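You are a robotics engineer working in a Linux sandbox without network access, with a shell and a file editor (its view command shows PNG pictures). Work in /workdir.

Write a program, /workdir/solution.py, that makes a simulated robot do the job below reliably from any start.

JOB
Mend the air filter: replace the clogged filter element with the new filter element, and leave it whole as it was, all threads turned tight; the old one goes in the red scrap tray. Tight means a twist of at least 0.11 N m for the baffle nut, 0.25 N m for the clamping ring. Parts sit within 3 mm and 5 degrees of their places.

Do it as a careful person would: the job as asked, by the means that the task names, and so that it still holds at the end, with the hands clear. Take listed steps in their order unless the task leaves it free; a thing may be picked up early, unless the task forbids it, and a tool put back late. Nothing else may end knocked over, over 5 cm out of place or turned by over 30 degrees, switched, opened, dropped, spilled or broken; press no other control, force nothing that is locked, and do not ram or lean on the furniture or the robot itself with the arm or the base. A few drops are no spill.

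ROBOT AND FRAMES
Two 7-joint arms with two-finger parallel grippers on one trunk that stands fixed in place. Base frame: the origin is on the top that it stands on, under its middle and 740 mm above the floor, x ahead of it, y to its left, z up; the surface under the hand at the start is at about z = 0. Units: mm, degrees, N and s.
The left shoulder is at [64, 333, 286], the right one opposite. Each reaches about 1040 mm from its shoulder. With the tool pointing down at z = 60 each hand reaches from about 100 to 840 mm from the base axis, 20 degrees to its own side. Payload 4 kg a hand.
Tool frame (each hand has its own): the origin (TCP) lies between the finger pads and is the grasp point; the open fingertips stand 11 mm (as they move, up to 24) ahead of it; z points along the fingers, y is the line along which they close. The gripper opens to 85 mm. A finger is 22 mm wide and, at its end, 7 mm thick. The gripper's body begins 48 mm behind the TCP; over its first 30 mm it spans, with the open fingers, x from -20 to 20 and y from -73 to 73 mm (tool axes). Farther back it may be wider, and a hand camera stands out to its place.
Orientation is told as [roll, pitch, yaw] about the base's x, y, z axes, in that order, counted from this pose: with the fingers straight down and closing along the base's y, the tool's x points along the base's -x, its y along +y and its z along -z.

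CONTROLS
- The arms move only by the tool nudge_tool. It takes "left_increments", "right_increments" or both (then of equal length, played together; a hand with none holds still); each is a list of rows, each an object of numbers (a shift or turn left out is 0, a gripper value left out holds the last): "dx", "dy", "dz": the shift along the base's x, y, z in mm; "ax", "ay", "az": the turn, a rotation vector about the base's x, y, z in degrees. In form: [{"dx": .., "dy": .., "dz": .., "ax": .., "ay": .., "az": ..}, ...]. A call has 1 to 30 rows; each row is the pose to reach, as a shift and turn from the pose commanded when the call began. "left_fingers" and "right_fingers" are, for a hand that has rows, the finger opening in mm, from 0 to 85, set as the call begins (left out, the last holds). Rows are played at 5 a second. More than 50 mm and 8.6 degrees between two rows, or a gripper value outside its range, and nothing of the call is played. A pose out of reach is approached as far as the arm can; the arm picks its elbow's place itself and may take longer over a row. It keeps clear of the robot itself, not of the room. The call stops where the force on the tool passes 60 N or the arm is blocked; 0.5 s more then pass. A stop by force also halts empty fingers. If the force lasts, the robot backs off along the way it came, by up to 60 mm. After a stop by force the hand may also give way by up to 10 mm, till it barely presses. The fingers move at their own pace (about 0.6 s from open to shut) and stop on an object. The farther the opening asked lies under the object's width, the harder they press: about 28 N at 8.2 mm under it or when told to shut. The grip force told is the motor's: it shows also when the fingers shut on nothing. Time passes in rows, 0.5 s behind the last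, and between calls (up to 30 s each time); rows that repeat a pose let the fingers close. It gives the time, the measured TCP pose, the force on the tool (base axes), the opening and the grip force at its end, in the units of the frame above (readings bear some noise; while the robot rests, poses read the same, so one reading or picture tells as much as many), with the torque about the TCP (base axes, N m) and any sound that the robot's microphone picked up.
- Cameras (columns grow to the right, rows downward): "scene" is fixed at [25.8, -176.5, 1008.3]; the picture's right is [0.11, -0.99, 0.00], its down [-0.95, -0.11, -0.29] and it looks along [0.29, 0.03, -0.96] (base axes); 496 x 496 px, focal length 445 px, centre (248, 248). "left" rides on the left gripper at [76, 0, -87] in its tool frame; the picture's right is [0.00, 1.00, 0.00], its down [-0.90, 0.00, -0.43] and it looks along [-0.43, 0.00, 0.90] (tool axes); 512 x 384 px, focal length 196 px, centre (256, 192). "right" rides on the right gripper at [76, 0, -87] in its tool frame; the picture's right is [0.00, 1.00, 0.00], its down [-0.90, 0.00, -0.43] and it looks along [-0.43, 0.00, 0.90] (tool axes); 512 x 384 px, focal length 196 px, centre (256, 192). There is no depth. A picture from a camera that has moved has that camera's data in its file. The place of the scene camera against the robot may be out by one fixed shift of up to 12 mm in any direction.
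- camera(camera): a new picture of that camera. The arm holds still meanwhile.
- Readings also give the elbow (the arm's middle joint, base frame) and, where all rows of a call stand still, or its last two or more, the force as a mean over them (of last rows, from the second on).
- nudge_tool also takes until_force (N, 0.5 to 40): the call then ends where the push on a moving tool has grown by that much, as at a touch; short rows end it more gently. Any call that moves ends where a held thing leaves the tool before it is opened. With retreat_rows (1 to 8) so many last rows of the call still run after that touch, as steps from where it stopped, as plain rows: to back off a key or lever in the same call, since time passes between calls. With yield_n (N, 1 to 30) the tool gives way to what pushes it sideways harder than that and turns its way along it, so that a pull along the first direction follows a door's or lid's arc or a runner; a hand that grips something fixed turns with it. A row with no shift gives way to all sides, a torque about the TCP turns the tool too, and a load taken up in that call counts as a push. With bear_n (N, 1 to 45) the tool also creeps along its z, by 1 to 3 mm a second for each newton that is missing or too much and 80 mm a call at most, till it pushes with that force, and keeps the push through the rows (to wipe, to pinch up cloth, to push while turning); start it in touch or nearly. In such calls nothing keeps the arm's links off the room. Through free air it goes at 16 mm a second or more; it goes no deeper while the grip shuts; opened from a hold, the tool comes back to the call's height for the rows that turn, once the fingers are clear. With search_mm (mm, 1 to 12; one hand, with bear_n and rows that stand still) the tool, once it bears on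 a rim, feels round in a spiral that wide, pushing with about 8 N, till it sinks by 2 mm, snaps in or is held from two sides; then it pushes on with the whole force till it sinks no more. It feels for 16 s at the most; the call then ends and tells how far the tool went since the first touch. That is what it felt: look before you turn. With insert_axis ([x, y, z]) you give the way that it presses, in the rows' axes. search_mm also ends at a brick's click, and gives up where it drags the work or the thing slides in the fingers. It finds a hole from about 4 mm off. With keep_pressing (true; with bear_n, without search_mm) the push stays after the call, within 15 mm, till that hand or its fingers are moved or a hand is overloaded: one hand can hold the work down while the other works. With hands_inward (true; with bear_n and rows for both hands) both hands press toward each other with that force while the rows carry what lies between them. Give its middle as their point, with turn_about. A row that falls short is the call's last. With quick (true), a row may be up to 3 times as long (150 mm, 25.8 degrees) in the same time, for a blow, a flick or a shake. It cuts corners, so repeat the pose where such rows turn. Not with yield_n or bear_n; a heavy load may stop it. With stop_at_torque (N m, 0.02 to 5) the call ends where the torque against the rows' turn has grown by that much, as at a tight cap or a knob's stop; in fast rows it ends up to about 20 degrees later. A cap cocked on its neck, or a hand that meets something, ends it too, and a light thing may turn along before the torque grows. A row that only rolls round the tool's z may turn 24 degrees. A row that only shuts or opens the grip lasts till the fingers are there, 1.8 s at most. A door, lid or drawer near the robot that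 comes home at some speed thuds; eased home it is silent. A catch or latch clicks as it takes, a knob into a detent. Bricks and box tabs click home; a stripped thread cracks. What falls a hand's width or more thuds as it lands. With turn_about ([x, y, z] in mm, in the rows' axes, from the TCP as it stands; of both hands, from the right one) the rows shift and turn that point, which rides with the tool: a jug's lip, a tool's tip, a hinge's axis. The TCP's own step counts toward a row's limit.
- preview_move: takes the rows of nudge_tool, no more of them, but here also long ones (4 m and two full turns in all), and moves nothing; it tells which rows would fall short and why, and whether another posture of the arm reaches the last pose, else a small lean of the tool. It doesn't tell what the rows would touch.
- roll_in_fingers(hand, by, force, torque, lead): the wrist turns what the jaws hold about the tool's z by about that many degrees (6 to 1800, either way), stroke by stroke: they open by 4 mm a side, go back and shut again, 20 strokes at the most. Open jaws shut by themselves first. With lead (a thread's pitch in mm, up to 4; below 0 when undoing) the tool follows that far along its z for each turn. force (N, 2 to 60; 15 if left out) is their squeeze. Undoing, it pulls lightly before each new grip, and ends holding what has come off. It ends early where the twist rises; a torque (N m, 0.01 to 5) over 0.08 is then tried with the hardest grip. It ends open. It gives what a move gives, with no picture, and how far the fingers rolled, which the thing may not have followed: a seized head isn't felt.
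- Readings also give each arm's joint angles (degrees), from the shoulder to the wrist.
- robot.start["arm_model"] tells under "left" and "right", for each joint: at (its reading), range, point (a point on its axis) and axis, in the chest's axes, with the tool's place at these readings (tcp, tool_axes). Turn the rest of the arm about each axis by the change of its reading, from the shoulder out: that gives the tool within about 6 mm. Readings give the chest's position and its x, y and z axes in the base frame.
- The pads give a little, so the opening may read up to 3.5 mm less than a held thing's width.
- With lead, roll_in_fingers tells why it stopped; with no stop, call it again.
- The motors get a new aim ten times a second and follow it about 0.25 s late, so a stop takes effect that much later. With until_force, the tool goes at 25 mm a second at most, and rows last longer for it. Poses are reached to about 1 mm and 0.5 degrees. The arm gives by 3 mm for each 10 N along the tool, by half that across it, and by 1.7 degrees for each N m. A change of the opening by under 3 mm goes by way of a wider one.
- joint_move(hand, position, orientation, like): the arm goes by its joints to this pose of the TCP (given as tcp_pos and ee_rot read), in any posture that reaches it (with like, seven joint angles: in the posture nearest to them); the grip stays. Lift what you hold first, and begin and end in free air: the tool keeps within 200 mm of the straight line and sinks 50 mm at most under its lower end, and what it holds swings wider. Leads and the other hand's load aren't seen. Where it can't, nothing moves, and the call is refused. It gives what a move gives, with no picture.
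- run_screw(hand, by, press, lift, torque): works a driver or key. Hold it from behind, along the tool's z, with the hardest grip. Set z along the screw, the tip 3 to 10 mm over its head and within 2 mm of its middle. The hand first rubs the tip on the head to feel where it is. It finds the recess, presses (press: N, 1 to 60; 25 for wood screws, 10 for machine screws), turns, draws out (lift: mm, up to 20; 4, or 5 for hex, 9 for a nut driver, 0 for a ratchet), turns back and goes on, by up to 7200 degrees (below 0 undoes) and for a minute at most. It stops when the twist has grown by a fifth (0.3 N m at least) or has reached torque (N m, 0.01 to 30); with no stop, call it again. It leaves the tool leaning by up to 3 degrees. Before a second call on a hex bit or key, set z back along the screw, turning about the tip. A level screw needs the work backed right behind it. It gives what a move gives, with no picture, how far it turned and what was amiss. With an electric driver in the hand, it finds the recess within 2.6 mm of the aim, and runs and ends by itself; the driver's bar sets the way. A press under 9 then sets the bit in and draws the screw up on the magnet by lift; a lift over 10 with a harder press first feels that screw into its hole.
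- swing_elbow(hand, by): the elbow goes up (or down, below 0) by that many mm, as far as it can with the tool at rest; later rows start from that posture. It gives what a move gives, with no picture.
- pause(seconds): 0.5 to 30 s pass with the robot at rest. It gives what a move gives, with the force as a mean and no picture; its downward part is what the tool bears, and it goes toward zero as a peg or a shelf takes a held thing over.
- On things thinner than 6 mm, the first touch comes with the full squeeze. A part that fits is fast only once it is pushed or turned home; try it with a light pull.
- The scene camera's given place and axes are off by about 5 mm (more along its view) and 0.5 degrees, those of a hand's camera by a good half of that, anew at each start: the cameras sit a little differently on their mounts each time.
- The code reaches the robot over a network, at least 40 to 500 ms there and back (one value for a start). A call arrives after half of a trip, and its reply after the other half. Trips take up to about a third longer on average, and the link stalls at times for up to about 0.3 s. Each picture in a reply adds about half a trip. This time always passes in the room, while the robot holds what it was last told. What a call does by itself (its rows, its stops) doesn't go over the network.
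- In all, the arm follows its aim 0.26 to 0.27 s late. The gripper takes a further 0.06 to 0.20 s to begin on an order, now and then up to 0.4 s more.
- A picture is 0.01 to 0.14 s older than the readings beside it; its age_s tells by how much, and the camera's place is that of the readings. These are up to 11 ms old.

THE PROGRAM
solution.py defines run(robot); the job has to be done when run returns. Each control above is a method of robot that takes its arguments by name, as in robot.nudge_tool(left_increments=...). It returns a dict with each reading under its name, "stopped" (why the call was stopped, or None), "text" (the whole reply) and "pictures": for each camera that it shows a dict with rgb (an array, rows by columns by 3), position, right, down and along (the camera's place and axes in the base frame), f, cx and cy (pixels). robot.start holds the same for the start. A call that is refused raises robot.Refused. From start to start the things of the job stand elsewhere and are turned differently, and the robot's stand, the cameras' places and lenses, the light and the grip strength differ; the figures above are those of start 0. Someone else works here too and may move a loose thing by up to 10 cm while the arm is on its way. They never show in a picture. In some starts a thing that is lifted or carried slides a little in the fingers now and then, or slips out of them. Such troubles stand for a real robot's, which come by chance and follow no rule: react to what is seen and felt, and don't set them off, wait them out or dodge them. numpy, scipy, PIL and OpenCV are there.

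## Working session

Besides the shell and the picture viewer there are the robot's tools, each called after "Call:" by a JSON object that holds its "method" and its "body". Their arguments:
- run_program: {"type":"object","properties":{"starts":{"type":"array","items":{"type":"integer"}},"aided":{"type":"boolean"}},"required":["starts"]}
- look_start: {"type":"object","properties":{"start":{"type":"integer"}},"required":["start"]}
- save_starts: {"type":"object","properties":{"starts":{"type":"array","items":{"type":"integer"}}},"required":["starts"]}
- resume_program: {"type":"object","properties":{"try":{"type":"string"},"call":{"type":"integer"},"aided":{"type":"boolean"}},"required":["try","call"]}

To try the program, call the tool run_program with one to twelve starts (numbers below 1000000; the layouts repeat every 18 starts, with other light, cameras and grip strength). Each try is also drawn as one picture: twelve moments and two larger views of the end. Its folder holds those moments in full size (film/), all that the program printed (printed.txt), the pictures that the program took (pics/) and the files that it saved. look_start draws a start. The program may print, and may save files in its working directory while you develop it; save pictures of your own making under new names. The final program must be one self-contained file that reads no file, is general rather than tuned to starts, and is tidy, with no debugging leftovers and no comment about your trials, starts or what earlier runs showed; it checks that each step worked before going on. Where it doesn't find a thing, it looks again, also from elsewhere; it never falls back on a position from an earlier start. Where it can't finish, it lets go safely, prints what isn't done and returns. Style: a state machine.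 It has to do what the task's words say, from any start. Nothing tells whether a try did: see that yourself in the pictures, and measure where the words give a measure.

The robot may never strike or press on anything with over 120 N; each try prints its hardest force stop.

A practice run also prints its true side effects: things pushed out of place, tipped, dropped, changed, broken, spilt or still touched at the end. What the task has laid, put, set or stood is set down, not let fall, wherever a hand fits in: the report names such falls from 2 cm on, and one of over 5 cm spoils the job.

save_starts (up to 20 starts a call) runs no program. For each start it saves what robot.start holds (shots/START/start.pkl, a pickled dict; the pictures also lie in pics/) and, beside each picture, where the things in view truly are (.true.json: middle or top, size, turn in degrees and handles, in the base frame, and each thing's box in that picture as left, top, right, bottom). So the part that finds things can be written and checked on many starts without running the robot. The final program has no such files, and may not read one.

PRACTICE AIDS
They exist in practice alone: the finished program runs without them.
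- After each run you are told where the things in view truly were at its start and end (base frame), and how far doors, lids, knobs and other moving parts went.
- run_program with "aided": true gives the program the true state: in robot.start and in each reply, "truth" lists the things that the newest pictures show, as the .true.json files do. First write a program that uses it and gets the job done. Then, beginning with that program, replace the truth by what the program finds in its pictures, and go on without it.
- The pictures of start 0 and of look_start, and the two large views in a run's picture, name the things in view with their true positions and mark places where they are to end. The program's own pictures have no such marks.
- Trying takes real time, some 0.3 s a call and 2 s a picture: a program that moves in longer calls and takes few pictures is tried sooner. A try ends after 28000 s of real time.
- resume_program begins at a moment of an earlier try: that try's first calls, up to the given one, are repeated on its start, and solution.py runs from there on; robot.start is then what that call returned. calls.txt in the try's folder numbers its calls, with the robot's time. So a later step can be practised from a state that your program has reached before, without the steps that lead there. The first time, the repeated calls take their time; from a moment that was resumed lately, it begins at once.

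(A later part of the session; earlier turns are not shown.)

Call:
{"method": "run_program", "body": {"starts": [504,505,507,509,511,512,513,514,515,518,520,521], "aided": true}}

```text
start 504: the program ran to its end; ended at 690 s after 318 calls; force stops 0; side effects: none; picture: runs/041_start504/film.png
truly, at the start (base frame, mm): new filter element middle [288.0, -291.0, 16.0], turned 36.0 degrees; filter bowl middle [200.0, -250.0, 111.0], turned -90.0 degrees; bowl guard middle [200.0, -250.0, 97.0], turned -90.0 degrees; baffle nut middle [200.0, -250.0, 106.0], turned -90.0 degrees; clamping ring middle [200.0, -250.0, 68.0], turned -90.0 degrees; red scrap tray top [260.0, -385.0, 4.0], turned -90.0 degrees; piping chart middle [544.0, 200.0, 133.0], turned -90.0 degrees; leaflet middle [509.0, -246.0, 133.0], turned -93.0 degrees; scrap tray middle [260.0, -385.0, 13.0], turned -90.0 degrees; black tube plug middle [241.0, -44.0, 7.0], turned -90.0 degrees
truly, at the end (base frame, mm): new filter element middle [288.0, -291.0, 16.0], turned 36.0 degrees; filter bowl middle [337.0, -183.0, 22.0], turned -136.0 degrees; bowl guard middle [339.0, -186.0, 24.0], turned -137.0 degrees; baffle nut middle [200.0, -250.0, 106.0], turned -90.0 degrees; clamping ring middle [319.0, -138.0, 29.0], turned -166.0 degrees; clogged filter element middle [200.0, -250.0, 80.0], turned -90.0 degrees; red scrap tray top [260.0, -385.0, 4.0], turned -90.0 degrees; blue tube plug middle [189.0, -53.0, 7.0], turned -90.0 degrees; black tube plug middle [241.0, -44.0, 7.0], turned -90.0 degrees; black tube plug middle [137.0, -41.0, 7.0], turned -90.0 degrees; blue tube plug middle [85.0, -51.0, 7.0], turned -90.0 degrees; scrap tray middle [260.0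, -385.0, 13.0], turned -90.0 degrees; leaflet middle [509.0, -246.0, 133.0], turned -93.0 degrees
remove_stack: the bowl with its guard and ring slipped out of the fingers
stand_up: stopped in row 21 (left hand): the held thing left the tool; the commanded pose is now the measured one
retrieve: the fingers did not close on the bowl with its guard and ring
retrieve: the fingers did not close on the bowl with its guard and ring
retrieve: the fingers did not close on the bowl with its guard and ring
retrieve: the fingers did not close on the bowl with its guard and ring
retrieve: the fingers did not close on the bowl with its guard and ring
Not done: the clogged element is not in the scrap tray; the new element is not in the filter; the baffle nut has not been tightened on it; the clamping ring has not been tightened again.

start 505: the program ran to its end; ended at 867 s after 443 calls; force stops 0; side effects: none; picture: runs/041_start505/film.png
truly, at the start (base frame, mm): new filter element middle [299.0, -264.0, 16.0], turned 162.0 degrees; filter bowl middle [200.0, -250.0, 111.0], turned -90.0 degrees; bowl guard middle [200.0, -250.0, 97.0], turned -90.0 degrees; baffle nut middle [200.0, -250.0, 106.0], turned -90.0 degrees; clamping ring middle [200.0, -250.0, 68.0], turned -90.0 degrees; red scrap tray top [260.0, -385.0, 4.0], turned -90.0 degrees; leaflet middle [518.0, -241.0, 133.0], turned -90.0 degrees; piping chart middle [544.0, 200.0, 133.0], turned -90.0 degrees; scrap tray middle [260.0, -385.0, 13.0], turned -90.0 degrees; black tube plug middle [241.0, -44.0, 7.0], turned -90.0 degrees
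truly, at the end (base frame, mm): filter bowl middle [200.0, -249.0, 112.0], turned -85.0 degrees; bowl guard middle [201.0, -250.0, 94.0], turned -85.0 degrees; baffle nut middle [200.0, -250.0, 106.0], turned -41.0 degrees; clamping ring middle [200.0, -250.0, 67.0], turned 11.0 degrees; clogged filter element middle [261.0, -385.0, 20.0], turned 47.0 degrees; red scrap tray top [260.0, -385.0, 4.0], turned -90.0 degrees; blue tube plug middle [189.0, -53.0, 7.0], turned -90.0 degrees; black tube plug middle [241.0, -44.0, 7.0], turned -90.0 degrees; black tube plug middle [137.0, -41.0, 7.0], turned -90.0 degrees; blue tube plug middle [85.0, -51.0, 7.0], turned -90.0 degrees; scrap tray middle [260.0, -385.0, 13.0], turned -90.0 degrees; leaflet middle [518.0, -241.0, 133.0], turned -90.0 degrees
start_nut: stopped in row 21 (left hand): the held thing left the tool; the commanded pose is now the measured one
Turned with 0.22 N m; 0.11 N m is tight.
fit_stack: the bowl with its guard and ring slipped out of the fingers
Turned with 0.50 N m; 0.25 N m is tight.
The filter is mended.

start 507: the program ran to its end; ended at 818 s after 386 calls; force stops 0; side effects: none; picture: runs/041_start507/film.png
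truly, at the start (base frame, mm): new filter element middle [172.0, -130.0, 16.0], turned -137.0 degrees; filter bowl middle [200.0, -250.0, 111.0], turned -90.0 degrees; bowl guard middle [200.0, -250.0, 97.0], turned -90.0 degrees; baffle nut middle [200.0, -250.0, 106.0], turned -90.0 degrees; clamping ring middle [200.0, -250.0, 68.0], turned -90.0 degrees; clogged filter element middle [200.0, -250.0, 80.0], turned -90.0 degrees; red scrap tray top [260.0, -385.0, 4.0], turned -90.0 degrees; piping chart middle [544.0, 200.0, 133.0], turned -90.0 degrees; leaflet middle [516.0, -252.0, 133.0], turned -91.0 degrees; scrap tray middle [260.0, -385.0, 13.0], turned -90.0 degrees; black tube plug middle [241.0, -44.0, 7.0], turned -90.0 degrees
truly, at the end (base frame, mm): new filter element middle [200.0, -249.0, 80.0], turned -137.0 degrees; filter bowl middle [357.0, -266.0, 23.0], turned -117.0 degrees; bowl guard middle [345.0, -259.0, 26.0], turned -117.0 degrees; baffle nut middle [200.0, -250.0, 106.0], turned 77.0 degrees; clamping ring middle [320.0, -245.0, 30.0], turned -121.0 degrees; clogged filter element middle [261.0, -387.0, 20.0], turned 17.0 degrees; red scrap tray top [260.0, -385.0, 4.0], turned -90.0 degrees; blue tube plug middle [189.0, -53.0, 7.0], turned -90.0 degrees; black tube plug middle [241.0, -44.0, 7.0], turned -90.0 degrees; black tube plug middle [137.0, -41.0, 7.0], turned -90.0 degrees; blue tube plug middle [85.0, -51.0, 7.0], turned -90.0 degrees; scrap tray middle [260.0, -385.0, 13.0], turned -90.0 degrees; leaflet middle [516.0, -252.0, 133.0], turned -91.0 degrees
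Turned with 0.22 N m; 0.11 N m is tight.
fit_stack: the bowl with its guard and ring slipped out of the fingers
stand_up: the hand cannot get at the bowl with its guard and ring
move_awkward: the hand cannot get at the bowl with its guard and ring
move_awkward: the hand cannot get at the bowl with its guard and ring
move_awkward: the hand cannot get at the bowl with its guard and ring
move_awkward: the hand cannot get at the bowl with its guard and ring
move_awkward: the hand cannot get at the bowl with its guard and ring
Not done: the clamping ring has not been tightened again.

start 509: the program ran to its end; ended at 271 s after 157 calls; force stops 0; side effects: none; picture: runs/041_start509/film.png
truly, at the start (base frame, mm): new filter element middle [346.0, -195.0, 16.0], turned -116.0 degrees; filter bowl middle [200.0, -250.0, 111.0], turned -90.0 degrees; bowl guard middle [200.0, -250.0, 97.0], turned -90.0 degrees; baffle nut middle [200.0, -250.0, 106.0], turned -90.0 degrees; clamping ring middle [200.0, -250.0, 68.0], turned -90.0 degrees; red scrap tray top [260.0, -385.0, 4.0], turned -90.0 degrees; leaflet middle [537.0, -258.0, 133.0], turned -90.0 degrees; scrap tray middle [260.0, -385.0, 13.0], turned -90.0 degrees
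truly, at the end (base frame, mm): new filter element middle [346.0, -195.0, 16.0], turned -116.0 degrees; filter bowl middle [118.0, -269.0, 24.0], turned 31.0 degrees; bowl guard middle [113.0, -259.0, 27.0], turned 31.0 degrees; baffle nut middle [200.0, -250.0, 106.0], turned -90.0 degrees; clamping ring middle [107.0, -246.0, 30.0], turned 25.0 degrees; clogged filter element middle [200.0, -250.0, 80.0], turned -90.0 degrees; red scrap tray top [260.0, -385.0, 4.0], turned -90.0 degrees; blue tube plug middle [189.0, -53.0, 7.0], turned -90.0 degrees; black tube plug middle [241.0, -44.0, 7.0], turned -90.0 degrees; black tube plug middle [137.0, -41.0, 7.0], turned -90.0 degrees; blue tube plug middle [85.0, -51.0, 7.0], turned -90.0 degrees; scrap tray middle [260.0, -385.0, 13.0], turned -90.0 degrees; leaflet middle [537.0, -258.0, 133.0], turned -90.0 degrees
remove_stack: the bowl with its guard and ring slipped out of the fingers
stand_up: the hand cannot get at the bowl with its guard and ring
move_awkward: the hand cannot get at the bowl with its guard and ring
move_awkward: the hand cannot get at the bowl with its guard and ring
move_awkward: the hand cannot get at the bowl with its guard and ring
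move_awkward: the hand cannot get at the bowl with its guard and ring
move_awkward: the hand cannot get at the bowl with its guard and ring
Not done: the clogged element is not in the scrap tray; the new element is not in the filter; the baffle nut has not been tightened on it; the clamping ring has not been tightened again.

start 511: the program ran to its end; ended at 900 s after 451 calls; force stops 0; side effects: none; picture: runs/041_start511/film.png
truly, at the start (base frame, mm): new filter element middle [300.0, -283.0, 16.0], turned 77.0 degrees; filter bowl middle [200.0, -300.0, 111.0], turned -90.0 degrees; bowl guard middle [200.0, -300.0, 97.0], turned -90.0 degrees; baffle nut middle [200.0, -300.0, 106.0], turned -90.0 degrees; clamping ring middle [200.0, -300.0, 68.0], turned -90.0 degrees; red scrap tray top [260.0, -435.0, 4.0], turned -90.0 degrees; leaflet middle [527.0, -299.0, 133.0], turned -89.0 degrees; piping chart middle [544.0, 150.0, 133.0], turned -90.0 degrees; black tube plug middle [241.0, -94.0, 7.0], turned -90.0 degrees; scrap tray middle [260.0, -435.0, 13.0], turned -90.0 degrees; blue tube plug middle [189.0, -103.0, 7.0], turned -90.0 degrees; black tube plug middle [137.0, -91.0, 7.0], turned -90.0 degrees
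truly, at the end (base frame, mm): filter bowl middle [200.0, -300.0, 111.0], turned -107.0 degrees; bowl guard middle [200.0, -300.0, 97.0], turned -107.0 degrees; baffle nut middle [200.0, -300.0, 106.0], turned 20.0 degrees; clamping ring middle [200.0, -300.0, 68.0], turned -47.0 degrees; clogged filter element middle [261.0, -435.0, 20.0], turned -57.0 degrees; red scrap tray top [260.0, -435.0, 4.0], turned -90.0 degrees; blue tube plug middle [189.0, -103.0, 7.0], turned -90.0 degrees; black tube plug middle [241.0, -94.0, 7.0], turned -90.0 degrees; black tube plug middle [137.0, -91.0, 7.0], turned -90.0 degrees; blue tube plug middle [85.0, -101.0, 7.0], turned -90.0 degrees; scrap tray middle [260.0, -435.0, 13.0], turned -90.0 degrees; leaflet middle [527.0, -299.0, 133.0], turned -89.0 degrees
remove_stack: the bowl with its guard and ring slipped out of the fingers
Turned with 0.22 N m; 0.11 N m is tight.
fit_stack: the bowl with its guard and ring does not go down to its seat
Turned with 0.62 N m; 0.25 N m is tight.
The filter is mended.

start 512: the program ran to its end; ended at 937 s after 472 calls; force stops 0; side effects: none; picture: runs/041_start512/film.png
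truly, at the start (base frame, mm): new filter element middle [239.0, -307.0, 16.0], turned 140.0 degrees; filter bowl middle [200.0, -200.0, 111.0], turned -90.0 degrees; bowl guard middle [200.0, -200.0, 97.0], turned -90.0 degrees; baffle nut middle [200.0, -200.0, 106.0], turned -90.0 degrees; clamping ring middle [200.0, -200.0, 68.0], turned -90.0 degrees; red scrap tray top [309.0, -193.0, 4.0], turned -27.0 degrees; leaflet middle [515.0, -194.0, 133.0], turned -91.0 degrees; piping chart middle [544.0, 250.0, 133.0], turned -90.0 degrees; black tube plug middle [241.0, 6.0, 7.0], turned -90.0 degrees; scrap tray middle [309.0, -193.0, 13.0], turned -27.0 degrees
truly, at the end (base frame, mm): filter bowl middle [200.0, -200.0, 111.0], turned -98.0 degrees; bowl guard middle [200.0, -199.0, 97.0], turned -97.0 degrees; baffle nut middle [200.0, -200.0, 106.0], turned 12.0 degrees; clamping ring middle [200.0, -200.0, 68.0], turned -1.0 degrees; clogged filter element middle [309.0, -195.0, 20.0], turned -154.0 degrees; red scrap tray top [309.0, -193.0, 4.0], turned -27.0 degrees; scrap tray middle [309.0, -193.0, 13.0], turned -27.0 degrees; blue tube plug middle [189.0, -3.0, 7.0], turned -90.0 degrees; black tube plug middle [241.0, 6.0, 7.0], turned -90.0 degrees; black tube plug middle [137.0, 9.0, 7.0], turned -90.0 degrees; blue tube plug middle [85.0, -1.0, 7.0], turned -90.0 degrees; leaflet middle [515.0, -194.0, 133.0], turned -91.0 degrees
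remove_stack: the ring still holds the bowl
Turned with 0.20 N m; 0.11 N m is tight.
fit_stack: the bowl with its guard and ring slipped out of the fingers
Turned with 0.48 N m; 0.25 N m is tight.
The filter is mended.

start 513: the program ran to its end; ended at 896 s after 425 calls; force stops 0; side effects: none; picture: runs/041_start513/film.png
truly, at the start (base frame, mm): new filter element middle [344.0, -152.0, 16.0], turned 50.0 degrees; filter bowl middle [200.0, -250.0, 111.0], turned -90.0 degrees; bowl guard middle [200.0, -250.0, 97.0], turned -90.0 degrees; baffle nut middle [200.0, -250.0, 106.0], turned -90.0 degrees; clamping ring middle [200.0, -250.0, 68.0], turned -90.0 degrees; red scrap tray top [260.0, -385.0, 4.0], turned -90.0 degrees; leaflet middle [527.0, -254.0, 133.0], turned -90.0 degrees; scrap tray middle [260.0, -385.0, 13.0], turned -90.0 degrees
truly, at the end (base frame, mm): filter bowl middle [201.0, -250.0, 111.0], turned -83.0 degrees; bowl guard middle [201.0, -250.0, 97.0], turned -84.0 degrees; baffle nut middle [200.0, -250.0, 106.0], turned 98.0 degrees; clamping ring middle [200.0, -250.0, 68.0], turned -83.0 degrees; clogged filter element middle [260.0, -383.0, 20.0], turned 17.0 degrees; red scrap tray top [260.0, -385.0, 4.0], turned -90.0 degrees; blue tube plug middle [189.0, -53.0, 7.0], turned -90.0 degrees; black tube plug middle [241.0, -44.0, 7.0], turned -90.0 degrees; black tube plug middle [137.0, -41.0, 7.0], turned -90.0 degrees; blue tube plug middle [85.0, -51.0, 7.0], turned -90.0 degrees; scrap tray middle [260.0, -385.0, 13.0], turned -90.0 degrees; leaflet middle [527.0, -254.0, 133.0], turned -90.0 degrees
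Turned with 0.20 N m; 0.11 N m is tight.
fit_stack: the bowl with its guard and ring slipped out of the fingers
Turned with 0.50 N m; 0.25 N m is tight.
The filter is mended.

start 514: the program ran to its end; ended at 803 s after 407 calls; force stops 0; side effects: none; picture: runs/041_start514/film.png
truly, at the start (base frame, mm): new filter element middle [74.0, -202.0, 16.0], turned -51.0 degrees; filter bowl middle [200.0, -200.0, 111.0], turned -90.0 degrees; bowl guard middle [200.0, -200.0, 97.0], turned -90.0 degrees; baffle nut middle [200.0, -200.0, 106.0], turned -90.0 degrees; clamping ring middle [200.0, -200.0, 68.0], turned -90.0 degrees; red scrap tray top [260.0, -335.0, 4.0], turned -90.0 degrees; leaflet middle [529.0, -195.0, 133.0], turned -90.0 degrees; scrap tray middle [260.0, -335.0, 13.0], turned -90.0 degrees; black tube plug middle [241.0, 6.0, 7.0], turned -90.0 degrees
truly, at the end (base frame, mm): filter bowl middle [200.0, -200.0, 111.0], turned -92.0 degrees; bowl guard middle [200.0, -199.0, 97.0], turned -87.0 degrees; baffle nut middle [200.0, -200.0, 106.0], turned -20.0 degrees; clamping ring middle [200.0, -200.0, 68.0], turned -57.0 degrees; clogged filter element middle [261.0, -337.0, 20.0], turned 6.0 degrees; red scrap tray top [260.0, -335.0, 4.0], turned -90.0 degrees; blue tube plug middle [189.0, -3.0, 7.0], turned -90.0 degrees; black tube plug middle [241.0, 6.0, 7.0], turned -90.0 degrees; black tube plug middle [137.0, 9.0, 7.0], turned -90.0 degrees; blue tube plug middle [85.0, -1.0, 7.0], turned -90.0 degrees; scrap tray middle [260.0, -335.0, 13.0], turned -90.0 degrees; leaflet middle [529.0, -195.0, 133.0], turned -90.0 degrees
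remove_stack: the bowl with its guard and ring slipped out of the fingers
Turned with 0.22 N m; 0.11 N m is tight.
Turned with 0.46 N m; 0.25 N m is tight.
The filter is mended.

start 515: the program ran to its end; ended at 847 s after 381 calls; force stops 0; side effects: none; picture: runs/041_start515/film.png
truly, at the start (base frame, mm): new filter element middle [244.0, -170.0, 16.0], turned 180.0 degrees; filter bowl middle [200.0, -300.0, 111.0], turned -90.0 degrees; bowl guard middle [200.0, -300.0, 97.0], turned -90.0 degrees; baffle nut middle [200.0, -300.0, 106.0], turned -90.0 degrees; clamping ring middle [200.0, -300.0, 68.0], turned -90.0 degrees; red scrap tray top [260.0, -435.0, 4.0], turned -90.0 degrees; leaflet middle [514.0, -307.0, 133.0], turned -90.0 degrees; scrap tray middle [260.0, -435.0, 13.0], turned -90.0 degrees; piping chart middle [544.0, 150.0, 133.0], turned -90.0 degrees
truly, at the end (base frame, mm): filter bowl middle [201.0, -300.0, 111.0], turned -84.0 degrees; bowl guard middle [200.0, -300.0, 97.0], turned -83.0 degrees; baffle nut middle [200.0, -300.0, 106.0], turned 80.0 degrees; clamping ring middle [200.0, -300.0, 68.0], turned -87.0 degrees; clogged filter element middle [260.0, -434.0, 20.0], turned -58.0 degrees; red scrap tray top [260.0, -435.0, 4.0], turned -90.0 degrees; blue tube plug middle [189.0, -103.0, 7.0], turned -90.0 degrees; black tube plug middle [241.0, -94.0, 7.0], turned -90.0 degrees; black tube plug middle [137.0, -91.0, 7.0], turned -90.0 degrees; blue tube plug middle [85.0, -101.0, 7.0], turned -90.0 degrees; scrap tray middle [260.0, -435.0, 13.0], turned -90.0 degrees; leaflet middle [514.0, -307.0, 133.0], turned -90.0 degrees
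remove_stack: the bowl with its guard and ring slipped out of the fingers
Turned with 0.22 N m; 0.11 N m is tight.
Turned with 0.59 N m; 0.25 N m is tight.
The filter is mended.

start 518: the program ran to its end; ended at 802 s after 414 calls; force stops 0; side effects: none; picture: runs/041_start518/film.png
truly, at the start (base frame, mm): new filter element middle [302.0, -162.0, 16.0], turned -140.0 degrees; filter bowl middle [200.0, -300.0, 111.0], turned -90.0 degrees; bowl guard middle [200.0, -300.0, 97.0], turned -90.0 degrees; baffle nut middle [200.0, -300.0, 106.0], turned -90.0 degrees; clamping ring middle [200.0, -300.0, 68.0], turned -90.0 degrees; red scrap tray top [314.0, -280.0, 4.0], turned 0.0 degrees; leaflet middle [524.0, -310.0, 133.0], turned -90.0 degrees; scrap tray middle [314.0, -280.0, 13.0], turned 0.0 degrees
truly, at the end (base frame, mm): filter bowl middle [200.0, -299.0, 111.0], turned -97.0 degrees; bowl guard middle [200.0, -299.0, 97.0], turned -97.0 degrees; baffle nut middle [200.0, -300.0, 106.0], turned 69.0 degrees; clamping ring middle [200.0, -300.0, 68.0], turned -94.0 degrees; clogged filter element middle [314.0, -279.0, 20.0], turned -109.0 degrees; red scrap tray top [314.0, -280.0, 4.0], turned 0.0 degrees; scrap tray middle [314.0, -280.0, 13.0], turned 0.0 degrees; blue tube plug middle [189.0, -103.0, 7.0], turned -90.0 degrees; black tube plug middle [241.0, -94.0, 7.0], turned -90.0 degrees; black tube plug middle [137.0, -91.0, 7.0], turned -90.0 degrees; blue tube plug middle [85.0, -101.0, 7.0], turned -90.0 degrees; leaflet middle [524.0, -310.0, 133.0], turned -90.0 degrees
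Turned with 0.21 N m; 0.11 N m is tight.
fit_stack: the bowl with its guard and ring slipped out of the fingers
Turned with 0.47 N m; 0.25 N m is tight.
The filter is mended.

start 520: the program ran to its end; ended at 914 s after 425 calls; force stops 0; side effects: none; picture: runs/041_start520/film.png
truly, at the start (base frame, mm): new filter element middle [306.0, -266.0, 16.0], turned -92.0 degrees; filter bowl middle [200.0, -350.0, 111.0], turned -90.0 degrees; bowl guard middle [200.0, -350.0, 97.0], turned -90.0 degrees; baffle nut middle [200.0, -350.0, 106.0], turned -90.0 degrees; clamping ring middle [200.0, -350.0, 68.0], turned -90.0 degrees; red scrap tray top [260.0, -485.0, 4.0], turned -90.0 degrees; leaflet middle [524.0, -349.0, 133.0], turned -91.0 degrees; scrap tray middle [260.0, -485.0, 13.0], turned -90.0 degrees; piping chart middle [544.0, 100.0, 133.0], turned -90.0 degrees
truly, at the end (base frame, mm): new filter element middle [200.0, -349.0, 80.0], turned -88.0 degrees; filter bowl middle [200.0, -350.0, 111.0], turned -85.0 degrees; bowl guard middle [200.0, -350.0, 97.0], turned -84.0 degrees; baffle nut middle [200.0, -350.0, 106.0], turned 152.0 degrees; clamping ring middle [200.0, -350.0, 68.0], turned -91.0 degrees; clogged filter element middle [261.0, -485.0, 20.0], turned -45.0 degrees; red scrap tray top [260.0, -485.0, 4.0], turned -90.0 degrees; black tube plug middle [241.0, -144.0, 7.0], turned -90.0 degrees; blue tube plug middle [189.0, -153.0, 7.0], turned -90.0 degrees; black tube plug middle [137.0, -141.0, 7.0], turned -90.0 degrees; blue tube plug middle [85.0, -151.0, 7.0], turned -90.0 degrees; scrap tray middle [260.0, -485.0, 13.0], turned -90.0 degrees; leaflet middle [524.0, -349.0, 133.0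], turned -91.0 degrees
Turned with 0.26 N m; 0.11 N m is tight.
fit_stack: the bowl with its guard and ring slipped out of the fingers
Turned with 0.59 N m; 0.25 N m is tight.
The filter is mended.

start 521: the program ran to its end; ended at 924 s after 415 calls; force stops 0; side effects: none; picture: runs/041_start521/film.png
truly, at the start (base frame, mm): new filter element middle [230.0, -141.0, 16.0], turned -13.0 degrees; filter bowl middle [200.0, -250.0, 111.0], turned -90.0 degrees; bowl guard middle [200.0, -250.0, 97.0], turned -90.0 degrees; baffle nut middle [200.0, -250.0, 106.0], turned -90.0 degrees; clamping ring middle [200.0, -250.0, 68.0], turned -90.0 degrees; clogged filter element middle [200.0, -250.0, 80.0], turned -90.0 degrees; red scrap tray top [260.0, -385.0, 4.0], turned -90.0 degrees; scrap tray middle [260.0, -385.0, 13.0], turned -90.0 degrees; leaflet middle [501.0, -248.0, 133.0], turned -96.0 degrees
truly, at the end (base frame, mm): filter bowl middle [199.0, -250.0, 111.0], turned -68.0 degrees; bowl guard middle [199.0, -250.0, 97.0], turned -68.0 degrees; baffle nut middle [200.0, -250.0, 106.0], turned 141.0 degrees; clamping ring middle [200.0, -250.0, 68.0], turned -60.0 degrees; clogged filter element middle [260.0, -384.0, 20.0], turned 17.0 degrees; red scrap tray top [260.0, -385.0, 4.0], turned -90.0 degrees; blue tube plug middle [189.0, -53.0, 7.0], turned -90.0 degrees; black tube plug middle [241.0, -44.0, 7.0], turned -90.0 degrees; black tube plug middle [137.0, -41.0, 7.0], turned -90.0 degrees; blue tube plug middle [85.0, -51.0, 7.0], turned -90.0 degrees; scrap tray middle [260.0, -385.0, 13.0], turned -90.0 degrees; leaflet middle [501.0, -248.0, 133.0], turned -96.0 degrees
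Turned with 0.24 N m; 0.11 N m is tight.
fit_stack: the bowl with its guard and ring slipped out of the fingers
Turned with 0.46 N m; 0.25 N m is tight.
The filter is mended.
```

```bash
cd /workdir; for b in 02[1-9] 03[0-9] 04[01]; do :; done; for d in $(ls -d runs/0[234]*_start* ); do b=${d:5:3}; [ $((10#$b)) -ge 21 ] && { f=$(grep -c "FORCED" $d/solution.py 2>/dev/null); echo "$b forced=$f $(grep -h 'left the tool' $d/printed.txt | cut -d' ' -f1,5 | tr '\n' ' ')"; }; done | awk '{k=$1" "$2; n[k]++; for(i=3;i<=NF;i++) s[k]=s[k]" "$i} END{for(k in n) print k,n[k],s[k]}' | sort; for r in 504 507 509; do echo == $r; awk '/FORCED/{on=1} on' runs/041_start$r/log.txt | grep -v "preview\|settle" | head -${N:-34} | cut -c1-250; done
```

```text
021 forced=0 10  start_nut: 11
022 forced=0 12  remove_stack: 7
023 forced=1 10 
024 forced=2 10  recover: 3 fit_new: 11
025 forced=0 12  recover: 1
026 forced=0 6 
027 forced=0 10 
029 forced=0 4 
030 forced=2 12  stand_up: 12 start_nut: 21 recover: 1
031 forced=2 8  fit_stack: 7 fit_stack: 8 start_nut: 5
032 forced=0 1 
033 forced=0 1 
034 forced=0 1 
035 forced=2 10  scrap_old: 5 start_nut: 13 recover: 2
036 forced=0 1  recover: 2
037 forced=2 6 
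038 forced=2 10  recover: 3
039 forced=0 12  fit_stack: 9 start_nut: 18
040 forced=0 12  remove_stack: 11
041 forced=2 12  stand_up: 21 start_nut: 21
== 504
## FORCED DROP bow0 [ 200. -249.  223.]
105 226 set_down>bring_over>follow [114.3,-197.2,221.8] [0.0,-0.1,120.2] w 54.0 F [0.2,-0.5,-0.3] Tz -0.05 filbow[172,-139,27,43,87] bowgua[182,-148,28,42,87] clarin[180,-146,29,42,90]
106 227 bring_over>follow>fingers [114.3,-197.2,221.7] [0.0,-0.1,120.2] w 28.0 F [-0.4,-1.1,-0.4] Tz -0.03
## remove_stack: the bowl with its guard and ring slipped out of the fingers
## STATE recover after call 106
107 229 recover>fingers [114.2,-197.2,221.7] [0.0,-0.1,120.2] w 28.0 F [0.6,-0.1,-0.1] Tz 0.05
108 231 recover>fingers [114.3,-197.2,221.7] [0.0,-0.1,120.2] w 47.7 F [0.0,0.1,-0.4] Tz 0.0
109 232 recover [113.3,-196.4,241.4] [0.0,-0.1,120.1] w 47.7 F [-0.6,-0.3,0.1] Tz -0.03
## STATE retrieve after call 109
111 235 views_of>follow>follow [181.0,-46.0,205.6] [0.0,23.9,65.7] w 47.7 F [0.5,0.2,-1.3] Tz -0.01
112 sight>views_of>look PIC
## sight bowl  True lean 103.0 [171.3,-138.5,0.0] 137 0.73
## STATE stand_up after call 112
114 240 views_of>follow>follow [187.3,-86.6,205.4] [-0.1,-0.2,73.4] w 47.7 F [0.0,1.0,0.3] Tz 0.01
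115 sight>views_of>look PIC
116 242 costed>go_over>fingers [187.3,-86.6,205.5] [-0.1,-0.1,73.4] w 62.1 F [0.5,0.0,0.1] Tz 0.0
118 246 go_over>follow>follow [136.1,-101.6,74.5] [-0.1,0.2,134.5] w 62.1 F [-0.7,0.0,0.1] Tz 0.02
## take bowl  lean 103.0 [172.3,-138.2,0.0] 135 score 0.62 cost 0 of 16
119 stand_up>take_from_bench>look PIC
120 247 stand_up>take_from_bench [136.2,-101.5,74.4] [-0.1,0.2,134.4] w 62.1 F [0.2,0.0,0.4] Tz 0.01
121 250 stand_up>take_from_bench>close_on [136.1,-101.9,27.8] [-0.1,0.2,134.4] w 62.1 F [-1.4,0.3,0.3] Tz -0.01
122 252 take_from_bench>close_on>fingers [135.9,-101.8,27.9] [-0.1,0.2,134.4] w 10.5 F [-0.7,0.2,0.9] Tz 0.0 filbow[173,-139,27,43,87] bowgua[182,-149,27,42,86]
123 254 stand_up>take_from_bench>lift [136.5,-102.2,37.8] [-0.1,0.1,134.4] w 10.5 F [-0.1,0.4,-0.8] Tz 0.01 filbow[173,-140,37,43,87] bowgua[183,-150,35,43,87] clarin[178,-145,34,40,81]
124 256 stand_up>take_from_bench>lift [136.0,-102.8,74.1] [-0.1,0.1,134.4] w 10.5 F [0.1,0.4,-1.2] Tz -0.03 filbow[173,-140,73,43,87] bowgua[182,-150,72,43,87] clarin[178,-145,70,41,82]
126 258 level_bowl>follow>follow [136.1,-102.0,93.8] [0.3,-19.2,134.3] w 10.5 F [0.3,0.4,-0.3] Tz -0.01 filbow[171,-137,76,31,67] bowgua[179,-146,69,31,67] clarin[177,-145,69,39,71]
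129 264 bring_over>follow>follow [227.9,-154.4,154.1] [0.2,-19.2,34.4] w 0.3 F [0.6,-0.4,0.3] Tz -0.01 filbow[358,-165,24,-138,91] bowgua[360,-169,24,-138,92] clarin[345,-144,31,-162,72] stopped in row 21 (left hand): the held thing left the tool; th
## stand_up: stopped in row 21 (left hand): the held thing left the tool; the commanded pose is now the measured one
## STATE recover after call 129
130 265 recover>fingers [227.9,-154.6,154.2] [0.3,-19.2,34.3] w 0.3 F [-0.3,-1.3,-0.7] Tz -0.04 filbow[337,-183,23,-136,94] bowgua[339,-186,24,-137,93] clarin[299,-143,30,-166,90]
131 267 recover>fingers [227.9,-154.6,154.1] [0.3,-19.2,34.3] w 43.5 F [-0.5,0.3,0.1] Tz -0.02 filbow[337,-183,22,-136,94] clarin[319,-138,29,-166,90]
132 268 recover [228.1,-155.7,174.7] [0.2,-19.2,34.3] w 43.5 F [0.6,-0.7,-0.1] Tz 0.02
## STATE retrieve after call 132
134 271 views_of>follow>follow [228.5,-155.0,205.0] [0.0,0.0,19.4] w 43.5 F [-0.1,0.6,0.3] Tz -0.01
135 sight>views_of>look PIC
== 507
## FORCED DROP bow1 [ 278. -251.  238.]
325 715 fit_stack>bring_over>follow [199.9,-249.3,218.6] [0.1,0.1,118.7] w 53.7 F [-0.2,-0.4,0.6] Tz 0.0 filbow[357,-265,23,-117,99] bowgua[345,-259,26,-117,97] clarin[321,-245,30,-121,97] heard: thud
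326 717 bring_over>follow>fingers [200.0,-249.5,218.3] [0.1,0.1,118.7] w 27.4 F [-0.1,0.2,0.5] Tz -0.03 filbow[357,-266,23,-117,99] clarin[320,-245,30,-121,97]
## fit_stack: the bowl with its guard and ring slipped out of the fingers
## STATE recover after call 326
327 719 recover>fingers [200.0,-249.5,218.3] [0.1,0.1,118.7] w 27.4 F [-0.1,-0.3,-0.3] Tz -0.01
328 721 recover>fingers [200.0,-249.5,218.3] [0.1,0.1,118.7] w 47.8 F [0.3,-0.6,-0.4] Tz 0.0
329 722 recover [200.0,-248.4,237.5] [0.1,0.1,118.7] w 47.8 F [0.8,0.4,0.7] Tz -0.02
## STATE retrieve after call 329
331 725 views_of>follow>follow [160.2,-88.2,204.0] [0.1,24.1,103.4] w 47.8 F [0.3,-0.4,0.0] Tz 0.0
332 sight>views_of>look PIC
334 734 views_of>follow>follow [200.2,-249.4,205.3] [0.0,0.1,-46.3] w 47.8 F [0.0,0.1,-1.2] Tz 0.0
335 sight>views_of>look PIC
337 743 views_of>follow>follow [228.5,-154.1,205.5] [-0.1,0.2,111.8] w 47.8 F [0.3,-1.0,0.3] Tz -0.02
338 749 views_of>follow>follow [197.2,-251.8,204.8] [0.2,0.1,-106.6] w 47.8 F [0.3,-0.1,0.1] Tz 0.02
339 sight>views_of>look PIC
## sight bowl  True lean 99.0 [348.9,-262.1,0.0] 333 0.56
## STATE stand_up after call 339
341 752 views_of>follow>follow [317.1,-309.5,206.0] [0.0,-0.1,-124.0] w 47.8 F [0.2,-0.1,-0.1] Tz 0.03
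342 sight>views_of>look PIC
343 755 costed>go_over>fingers [317.1,-309.5,206.1] [0.0,0.0,-124.0] w 62.7 F [0.1,-1.1,0.1] Tz -0.02
## stand_up: the hand cannot get at the bowl with its guard and ring
## STATE recover after call 343
344 757 recover>fingers [317.1,-309.5,206.1] [0.0,0.0,-124.0] w 82.7 F [0.5,-0.1,-0.7] Tz -0.01
## STATE untwist after call 344
346 762 travel>follow>follow [191.2,-186.0,230.4] [0.0,0.2,88.5] w 82.7 F [0.3,0.1,0.5] Tz -0.02
## STATE move_awkward after call 346
348 765 views_of>follow>follow [330.2,-215.0,207.1] [0.0,0.0,116.4] w 82.7 F [0.0,0.2,-0.3] Tz 0.01
349 sight>views_of>look PIC
350 768 costed>go_over>fingers [330.2,-215.1,207.4] [0.0,0.0,116.4] w 62.9 F [-0.4,-0.2,0.9] Tz -0.02
## move_awkward: the hand cannot get at the bowl with its guard and ring
## STATE recover after call 350
351 769 recover>fingers [330.1,-215.1,207.3] [0.0,0.0,116.4] w 83.9 F [1.1,-0.4,0.2] Tz -0.04
352 771 recover [330.9,-216.1,227.0] [0.0,0.0,116.4] w 83.9 F [0.3,0.0,0.6] Tz -0.04
== 509
## FORCED DROP bow0 [ 135. -209.  223.]
102 200 set_down>bring_over>follow [70.6,-169.5,193.3] [0.1,-0.1,136.2] w 53.9 F [0.3,0.2,1.0] Tz -0.01 filbow[118,-269,24,31,101] bowgua[113,-259,27,31,101] clarin[107,-246,30,25,97] heard: thud
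103 202 bring_over>follow>fingers [70.6,-169.6,193.2] [0.1,-0.1,136.2] w 28.0 F [-0.1,0.8,0.8] Tz 0.0
## remove_stack: the bowl with its guard and ring slipped out of the fingers
## STATE recover after call 103
104 203 recover>fingers [70.6,-169.5,193.2] [0.1,-0.1,136.2] w 28.0 F [0.1,-0.2,0.3] Tz 0.0
105 205 recover>fingers [70.6,-169.5,193.2] [0.1,-0.1,136.2] w 48.2 F [-0.1,-0.1,0.4] Tz -0.02
106 206 recover [70.3,-169.4,213.9] [0.1,0.0,136.2] w 48.2 F [-0.3,-0.1,0.2] Tz 0.02
## STATE retrieve after call 106
108 208 views_of>follow>follow [70.1,-168.9,204.9] [0.1,-0.1,151.0] w 48.2 F [1.0,0.9,0.0] Tz -0.02
109 sight>views_of>look PIC cloele[200,-250,80,-90,0]
## sight bowl  True lean 99.0 [118.1,-267.3,0.0] 296 0.75
## STATE stand_up after call 109
111 213 views_of>follow>follow [163.8,-167.0,205.0] [0.1,-0.1,65.6] w 48.2 F [-0.5,-0.1,0.0] Tz 0.03
112 sight>views_of>look PIC
113 215 costed>go_over>fingers [163.7,-167.0,205.1] [0.1,-0.1,65.6] w 61.9 F [0.1,0.5,0.9] Tz 0.02
## stand_up: the hand cannot get at the bowl with its guard and ring
## STATE recover after call 113
114 217 recover>fingers [163.7,-167.0,205.1] [0.1,-0.1,65.6] w 82.0 F [-0.1,-1.7,-0.2] Tz 0.02
115 218 recover [163.9,-167.0,225.0] [0.1,0.0,65.6] w 82.0 F [-0.3,-0.7,0.0] Tz 0.01
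## STATE untwist after call 115
117 220 travel>follow>follow [191.0,-185.8,229.8] [0.1,0.0,88.5] w 82.0 F [-0.1,-0.6,-0.3] Tz -0.01
## STATE move_awkward after call 117
119 223 views_of>follow>follow [207.1,-204.4,204.9] [0.1,-0.2,35.7] w 82.0 F [0.5,-0.5,0.1] Tz -0.03
120 sight>views_of>look PIC
121 224 costed>go_over>fingers [207.1,-204.4,205.1] [0.0,-0.2,35.7] w 62.0 F [0.6,0.4,-0.3] Tz -0.01
## move_awkward: the hand cannot get at the bowl with its guard and ring
## STATE recover after call 121
122 226 recover>fingers [207.1,-204.3,205.0] [0.0,-0.2,35.7] w 81.8 F [0.0,-0.5,0.2] Tz 0.04
123 227 recover [207.6,-204.7,225.6] [0.0,-0.2,35.7] w 81.8 F [-0.2,0.0,-0.2] Tz 0.02
## STATE untwist after call 123
125 230 travel>follow>follow [191.8,-186.5,230.4] [0.2,-0.1,88.5] w 81.8 F [0.2,-0.6,0.1] Tz -0.01
## STATE move_awkward after call 125
127 232 views_of>follow>follow [207.3,-204.7,204.9] [0.0,-0.2,35.6] w 81.8 F [0.1,-0.1,0.3] Tz -0.01
```

```bash
cd /workdir; for r in runs/041_start5*; do echo == ${r:14} $(awk '/## STATE/{on=/fit_stack/} on && /seat_held>feel|seat_held>lower /' $r/log.txt | sed -E 's/^[0-9]+ [0-9]+ [a-z_>]*>(feel|lower) \[([^]]*)\].*/\1[\2]/' | tr '\n' ' '); done | cut -c1-330; awk '/## STATE/{on=/fit_stack/} on' runs/041_start511/log.txt | grep "seat_held\|## " | head -9 | cut -c1-300; echo; grep -n "STATE\|## " runs/041_start512/log.txt | head -12; grep "is_fast\|lift" runs/041_start512/log.txt | head -14 | cut -c1-250
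```

```text
== 504
== 505 lower[200.8,-248.6,167.5] lower[200.5,-249.4,155.0] feel[202.7,-250.0,146.5] feel[202.7,-250.1,146.5]
== 507
== 509
== 511 lower[200.5,-300.6,186.5] feel[198.1,-302.1,154.3] feel[198.3,-302.1,155.2] feel[193.6,-300.5,147.6] feel[193.6,-300.6,147.6] lower[200.8,-300.5,166.6] lower[201.1,-300.4,154.9] feel[198.2,-300.2,147.1] feel[198.3,-300.0,147.6]
== 512 lower[199.2,-201.7,187.7] feel[200.7,-200.4,155.4] feel[200.8,-200.5,155.4] feel[201.9,-203.5,148.1] feel[201.9,-203.5,148.1]
== 513 lower[199.2,-249.0,167.5] lower[199.3,-248.9,154.9] feel[201.1,-250.3,146.7] feel[201.1,-250.3,146.7]
== 514 lower[200.6,-200.2,195.6] feel[198.6,-199.9,163.5] feel[198.6,-200.0,163.5] feel[197.2,-202.7,156.8] feel[197.2,-202.7,156.8] feel[198.5,-200.9,157.0] feel[198.2,-200.3,157.2]
== 515 lower[198.7,-298.3,168.0] lower[198.8,-298.6,154.7] feel[200.0,-299.8,146.9] feel[200.0,-299.7,147.3]
== 518 lower[198.6,-298.9,168.3] lower[199.3,-299.4,147.5]
== 520 lower[200.9,-348.5,169.6] lower[201.6,-347.8,156.5] feel[199.0,-347.1,149.1] feel[199.0,-347.2,149.0]
== 521 lower[198.1,-249.5,169.1] lower[198.2,-249.3,154.6] feel[198.6,-249.9,146.7] feel[198.7,-249.9,146.7]
## STATE fit_stack after call 321
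## take bowl  lean 0.0 [232.3,-207.8,0.0] 0 score 0.85 cost 0 of 82
338 646 seat_held>lower>settle [200.3,-300.1,216.2] [-0.2,0.1,-139.3] w 39.5 F [0.8,0.4,-0.9] Tz -0.01 filbow[202,-298,181,-110,0] bowgua[202,-299,167,-110,0] clarin[202,-299,138,-31,0]
339 649 leave_on_filter>seat_held>lower [200.5,-300.6,186.5] [0.1,0.2,-139.3] w 39.5 F [0.0,-0.5,-0.4] Tz 0.03 filbow[202,-299,151,-110,0] bowgua[203,-299,137,-110,0] clarin[203,-300,108,-31,0] stopped in row 8 (left hand): the force on the tool changed by as much as was asked; the c
340 655 leave_on_filter>seat_held>feel [198.1,-302.1,154.3] [0.9,0.9,-139.5] w 39.5 F [0.1,0.6,0.6] Tz 0.03 filbow[201,-301,119,-110,1] bowgua[201,-301,105,-110,1] clarin[201,-301,77,-31,1] the left tool went since the first touch: [-2.1, -1.9, -32.2] stopped in row 3 (left hand): it sank and bears 
341 656 leave_on_filter>seat_held>feel [198.3,-302.1,155.2] [0.9,0.8,-139.4] w 39.5 F [0.1,-0.2,0.0] Tz 0.0 filbow[201,-301,120,-110,1] bowgua[201,-301,106,-110,1] clarin[201,-301,77,-31,0]
342 665 leave_on_filter>seat_held>feel [193.6,-300.5,147.6] [2.5,1.7,-139.8] w 39.2 F [0.2,0.2,0.5] Tz -0.01 filbow[198,-300,112,-108,3] bowgua[199,-300,98,-108,3] clarin[200,-300,74,-29,0] the left tool went since the first touch: [-4.5, 1.7, -7.0] stopped in row 3 (left hand): it sank and bears ag
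343 666 leave_on_filter>seat_held>feel [193.6,-300.6,147.6] [2.5,1.7,-139.8] w 39.2 F [0.3,-0.1,0.1] Tz -0.04
## fit_stack: the bowl with its guard and ring does not go down to its seat

1:## STATE survey after call 0
19:## STATE undo_ring after call 24
89:## STATE remove_stack after call 94
92:## take bowl  lean 0.0 [200.6,-200.6,60.0] 0 score 0.0 cost 0 of 36
98:## remove_stack: the ring still holds the bowl
99:## STATE recover after call 102
102:## STATE undo_ring after call 104
128:## STATE remove_stack after call 130
131:## take bowl  lean 0.0 [200.6,-200.6,60.0] 0 score 0.0 cost 0 of 36
144:## STATE remove_nut after call 146
215:## STATE scrap_old after call 219
220:## take clogg lean 0.0 [200.6,-200.6,64.0] 0 score 0.0 cost 9 of 36
78 161 undo_ring>unscrew_ring>is_fast [198.6,-195.5,83.5] [0.0,61.9,106.7] w 58.6 F [-1.3,0.5,-0.3] Tz -0.02 stopped in row 4 (left hand): the force on the tool changed by as much as was asked; the c
79 162 undo_ring>unscrew_ring>is_fast [198.6,-195.5,83.5] [0.0,61.9,106.7] w 58.6 F [-0.6,0.3,0.0] Tz 0.01
83 170 undo_ring>unscrew_ring>is_fast [198.7,-195.1,84.2] [0.2,62.3,106.8] w 58.6 F [-2.5,0.0,-0.3] Tz 0.02 stopped in row 5 (left hand): the force on the tool changed by as much as was asked; the c
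84 171 undo_ring>unscrew_ring>is_fast [198.7,-195.2,84.2] [0.1,62.3,106.8] w 58.6 F [-3.4,2.6,0.5] Tz 0.01
88 181 undo_ring>unscrew_ring>is_fast [199.2,-196.2,90.4] [-0.2,62.2,106.5] w 58.7 F [-0.8,-0.6,0.8] Tz 0.0 filbow[201,-200,111,-90,0] bowgua[201,-200,97,-90,0] clarin[201,-201,80,-44,0]
89 182 undo_ring>unscrew_ring>is_fast [199.0,-195.3,87.6] [-0.2,62.2,106.5] w 58.7 F [-0.5,0.1,-1.2] Tz 0.0 clarin[201,-200,77,-44,0]
101 206 remove_stack>take_from_filter>lift [199.2,-200.8,154.4] [-0.3,0.1,89.9] w 40.4 F [1.0,-0.2,-1.4] Tz 0.01 filbow[199,-200,117,-90,0] bowgua[199,-200,103,-90,0] stopped in row 5 (left hand): the force on the tool changed by as much as was asked
102 208 remove_stack>take_from_filter>lift [200.0,-201.2,148.6] [-0.3,0.1,89.9] w 40.4 F [-1.1,-0.7,1.7] Tz 0.01 filbow[200,-201,111,-90,0] bowgua[200,-201,97,-90,0]
119 240 undo_ring>unscrew_ring>is_fast [200.0,-195.7,88.3] [0.0,62.4,106.3] w 58.6 F [-0.7,0.3,3.7] Tz 0.01 filbow[201,-200,111,-89,0] bowgua[201,-200,97,-89,0] clarin[201,-200,77,-40,0] stopped in row 5 (left hand): the force on the tool changed by 
120 241 undo_ring>unscrew_ring>is_fast [199.4,-195.7,85.8] [-0.2,62.2,106.6] w 58.6 F [-1.8,2.2,6.9] Tz -0.02 filbow[200,-200,111,-89,0] bowgua[200,-200,97,-89,0] clarin[200,-200,74,-39,0]
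124 251 undo_ring>unscrew_ring>is_fast [199.5,-195.3,86.5] [0.1,62.0,106.7] w 58.7 F [0.8,-0.1,0.6] Tz 0.02 filbow[201,-200,111,-87,0] bowgua[201,-200,97,-87,0] clarin[201,-201,80,27,0]
125 252 undo_ring>unscrew_ring>is_fast [200.2,-194.8,84.5] [0.5,62.1,107.1] w 58.7 F [-0.4,-0.6,3.8] Tz -0.03 clarin[202,-200,78,27,0]
137 276 remove_stack>take_from_filter>lift [202.4,-199.7,157.5] [0.3,0.2,75.2] w 39.7 F [-1.7,-0.5,-0.3] Tz 0.0 filbow[202,-200,122,-87,1] bowgua[202,-200,108,-87,1] clarin[201,-200,79,28,1]
138 278 remove_stack>take_from_filter>lift [202.6,-200.0,217.3] [0.1,0.0,75.2] w 39.7 F [0.5,0.4,-1.6] Tz -0.03 filbow[203,-200,181,-87,0] bowgua[203,-200,167,-87,0] clarin[202,-200,139,28,0]
```

```bash
cd /workdir; ls; wc -l src/*; cat dev/build.sh; cat dev/ed.py
```

```text
dev
pics
runs
shots
solution.py
src
start0
   69 src/a_head.py
  111 src/b_parts.py
  130 src/c_view.py
  121 src/d_find.py
  149 src/e_hand.py
  112 src/f_bench.py
  472 src/g_work.py
  471 src/h_job.py
    4 src/z_run.py
 1639 total
#!/bin/bash
cd /workdir
if [ "$1" = final ]; then cat src/*.py > solution.py; else cat src/*.py ${1:-} dev/foot.py > solution.py; fi
python3 -c "import ast;ast.parse(open('/workdir/solution.py').read())" && wc -l solution.py
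def sub(p,a,b,cnt=1):
    p='/workdir/src/'+p; s=open(p).read(); assert a in s,(p,a); open(p,'w').write(s.replace(a,b,cnt))
def cut(p,a,b,new=''):
    p='/workdir/src/'+p; s=open(p).read(); i=s.index(a); j=s.index(b,i) if b else len(s); open(p,'w').write(s[:i]+new+s[j:])
```

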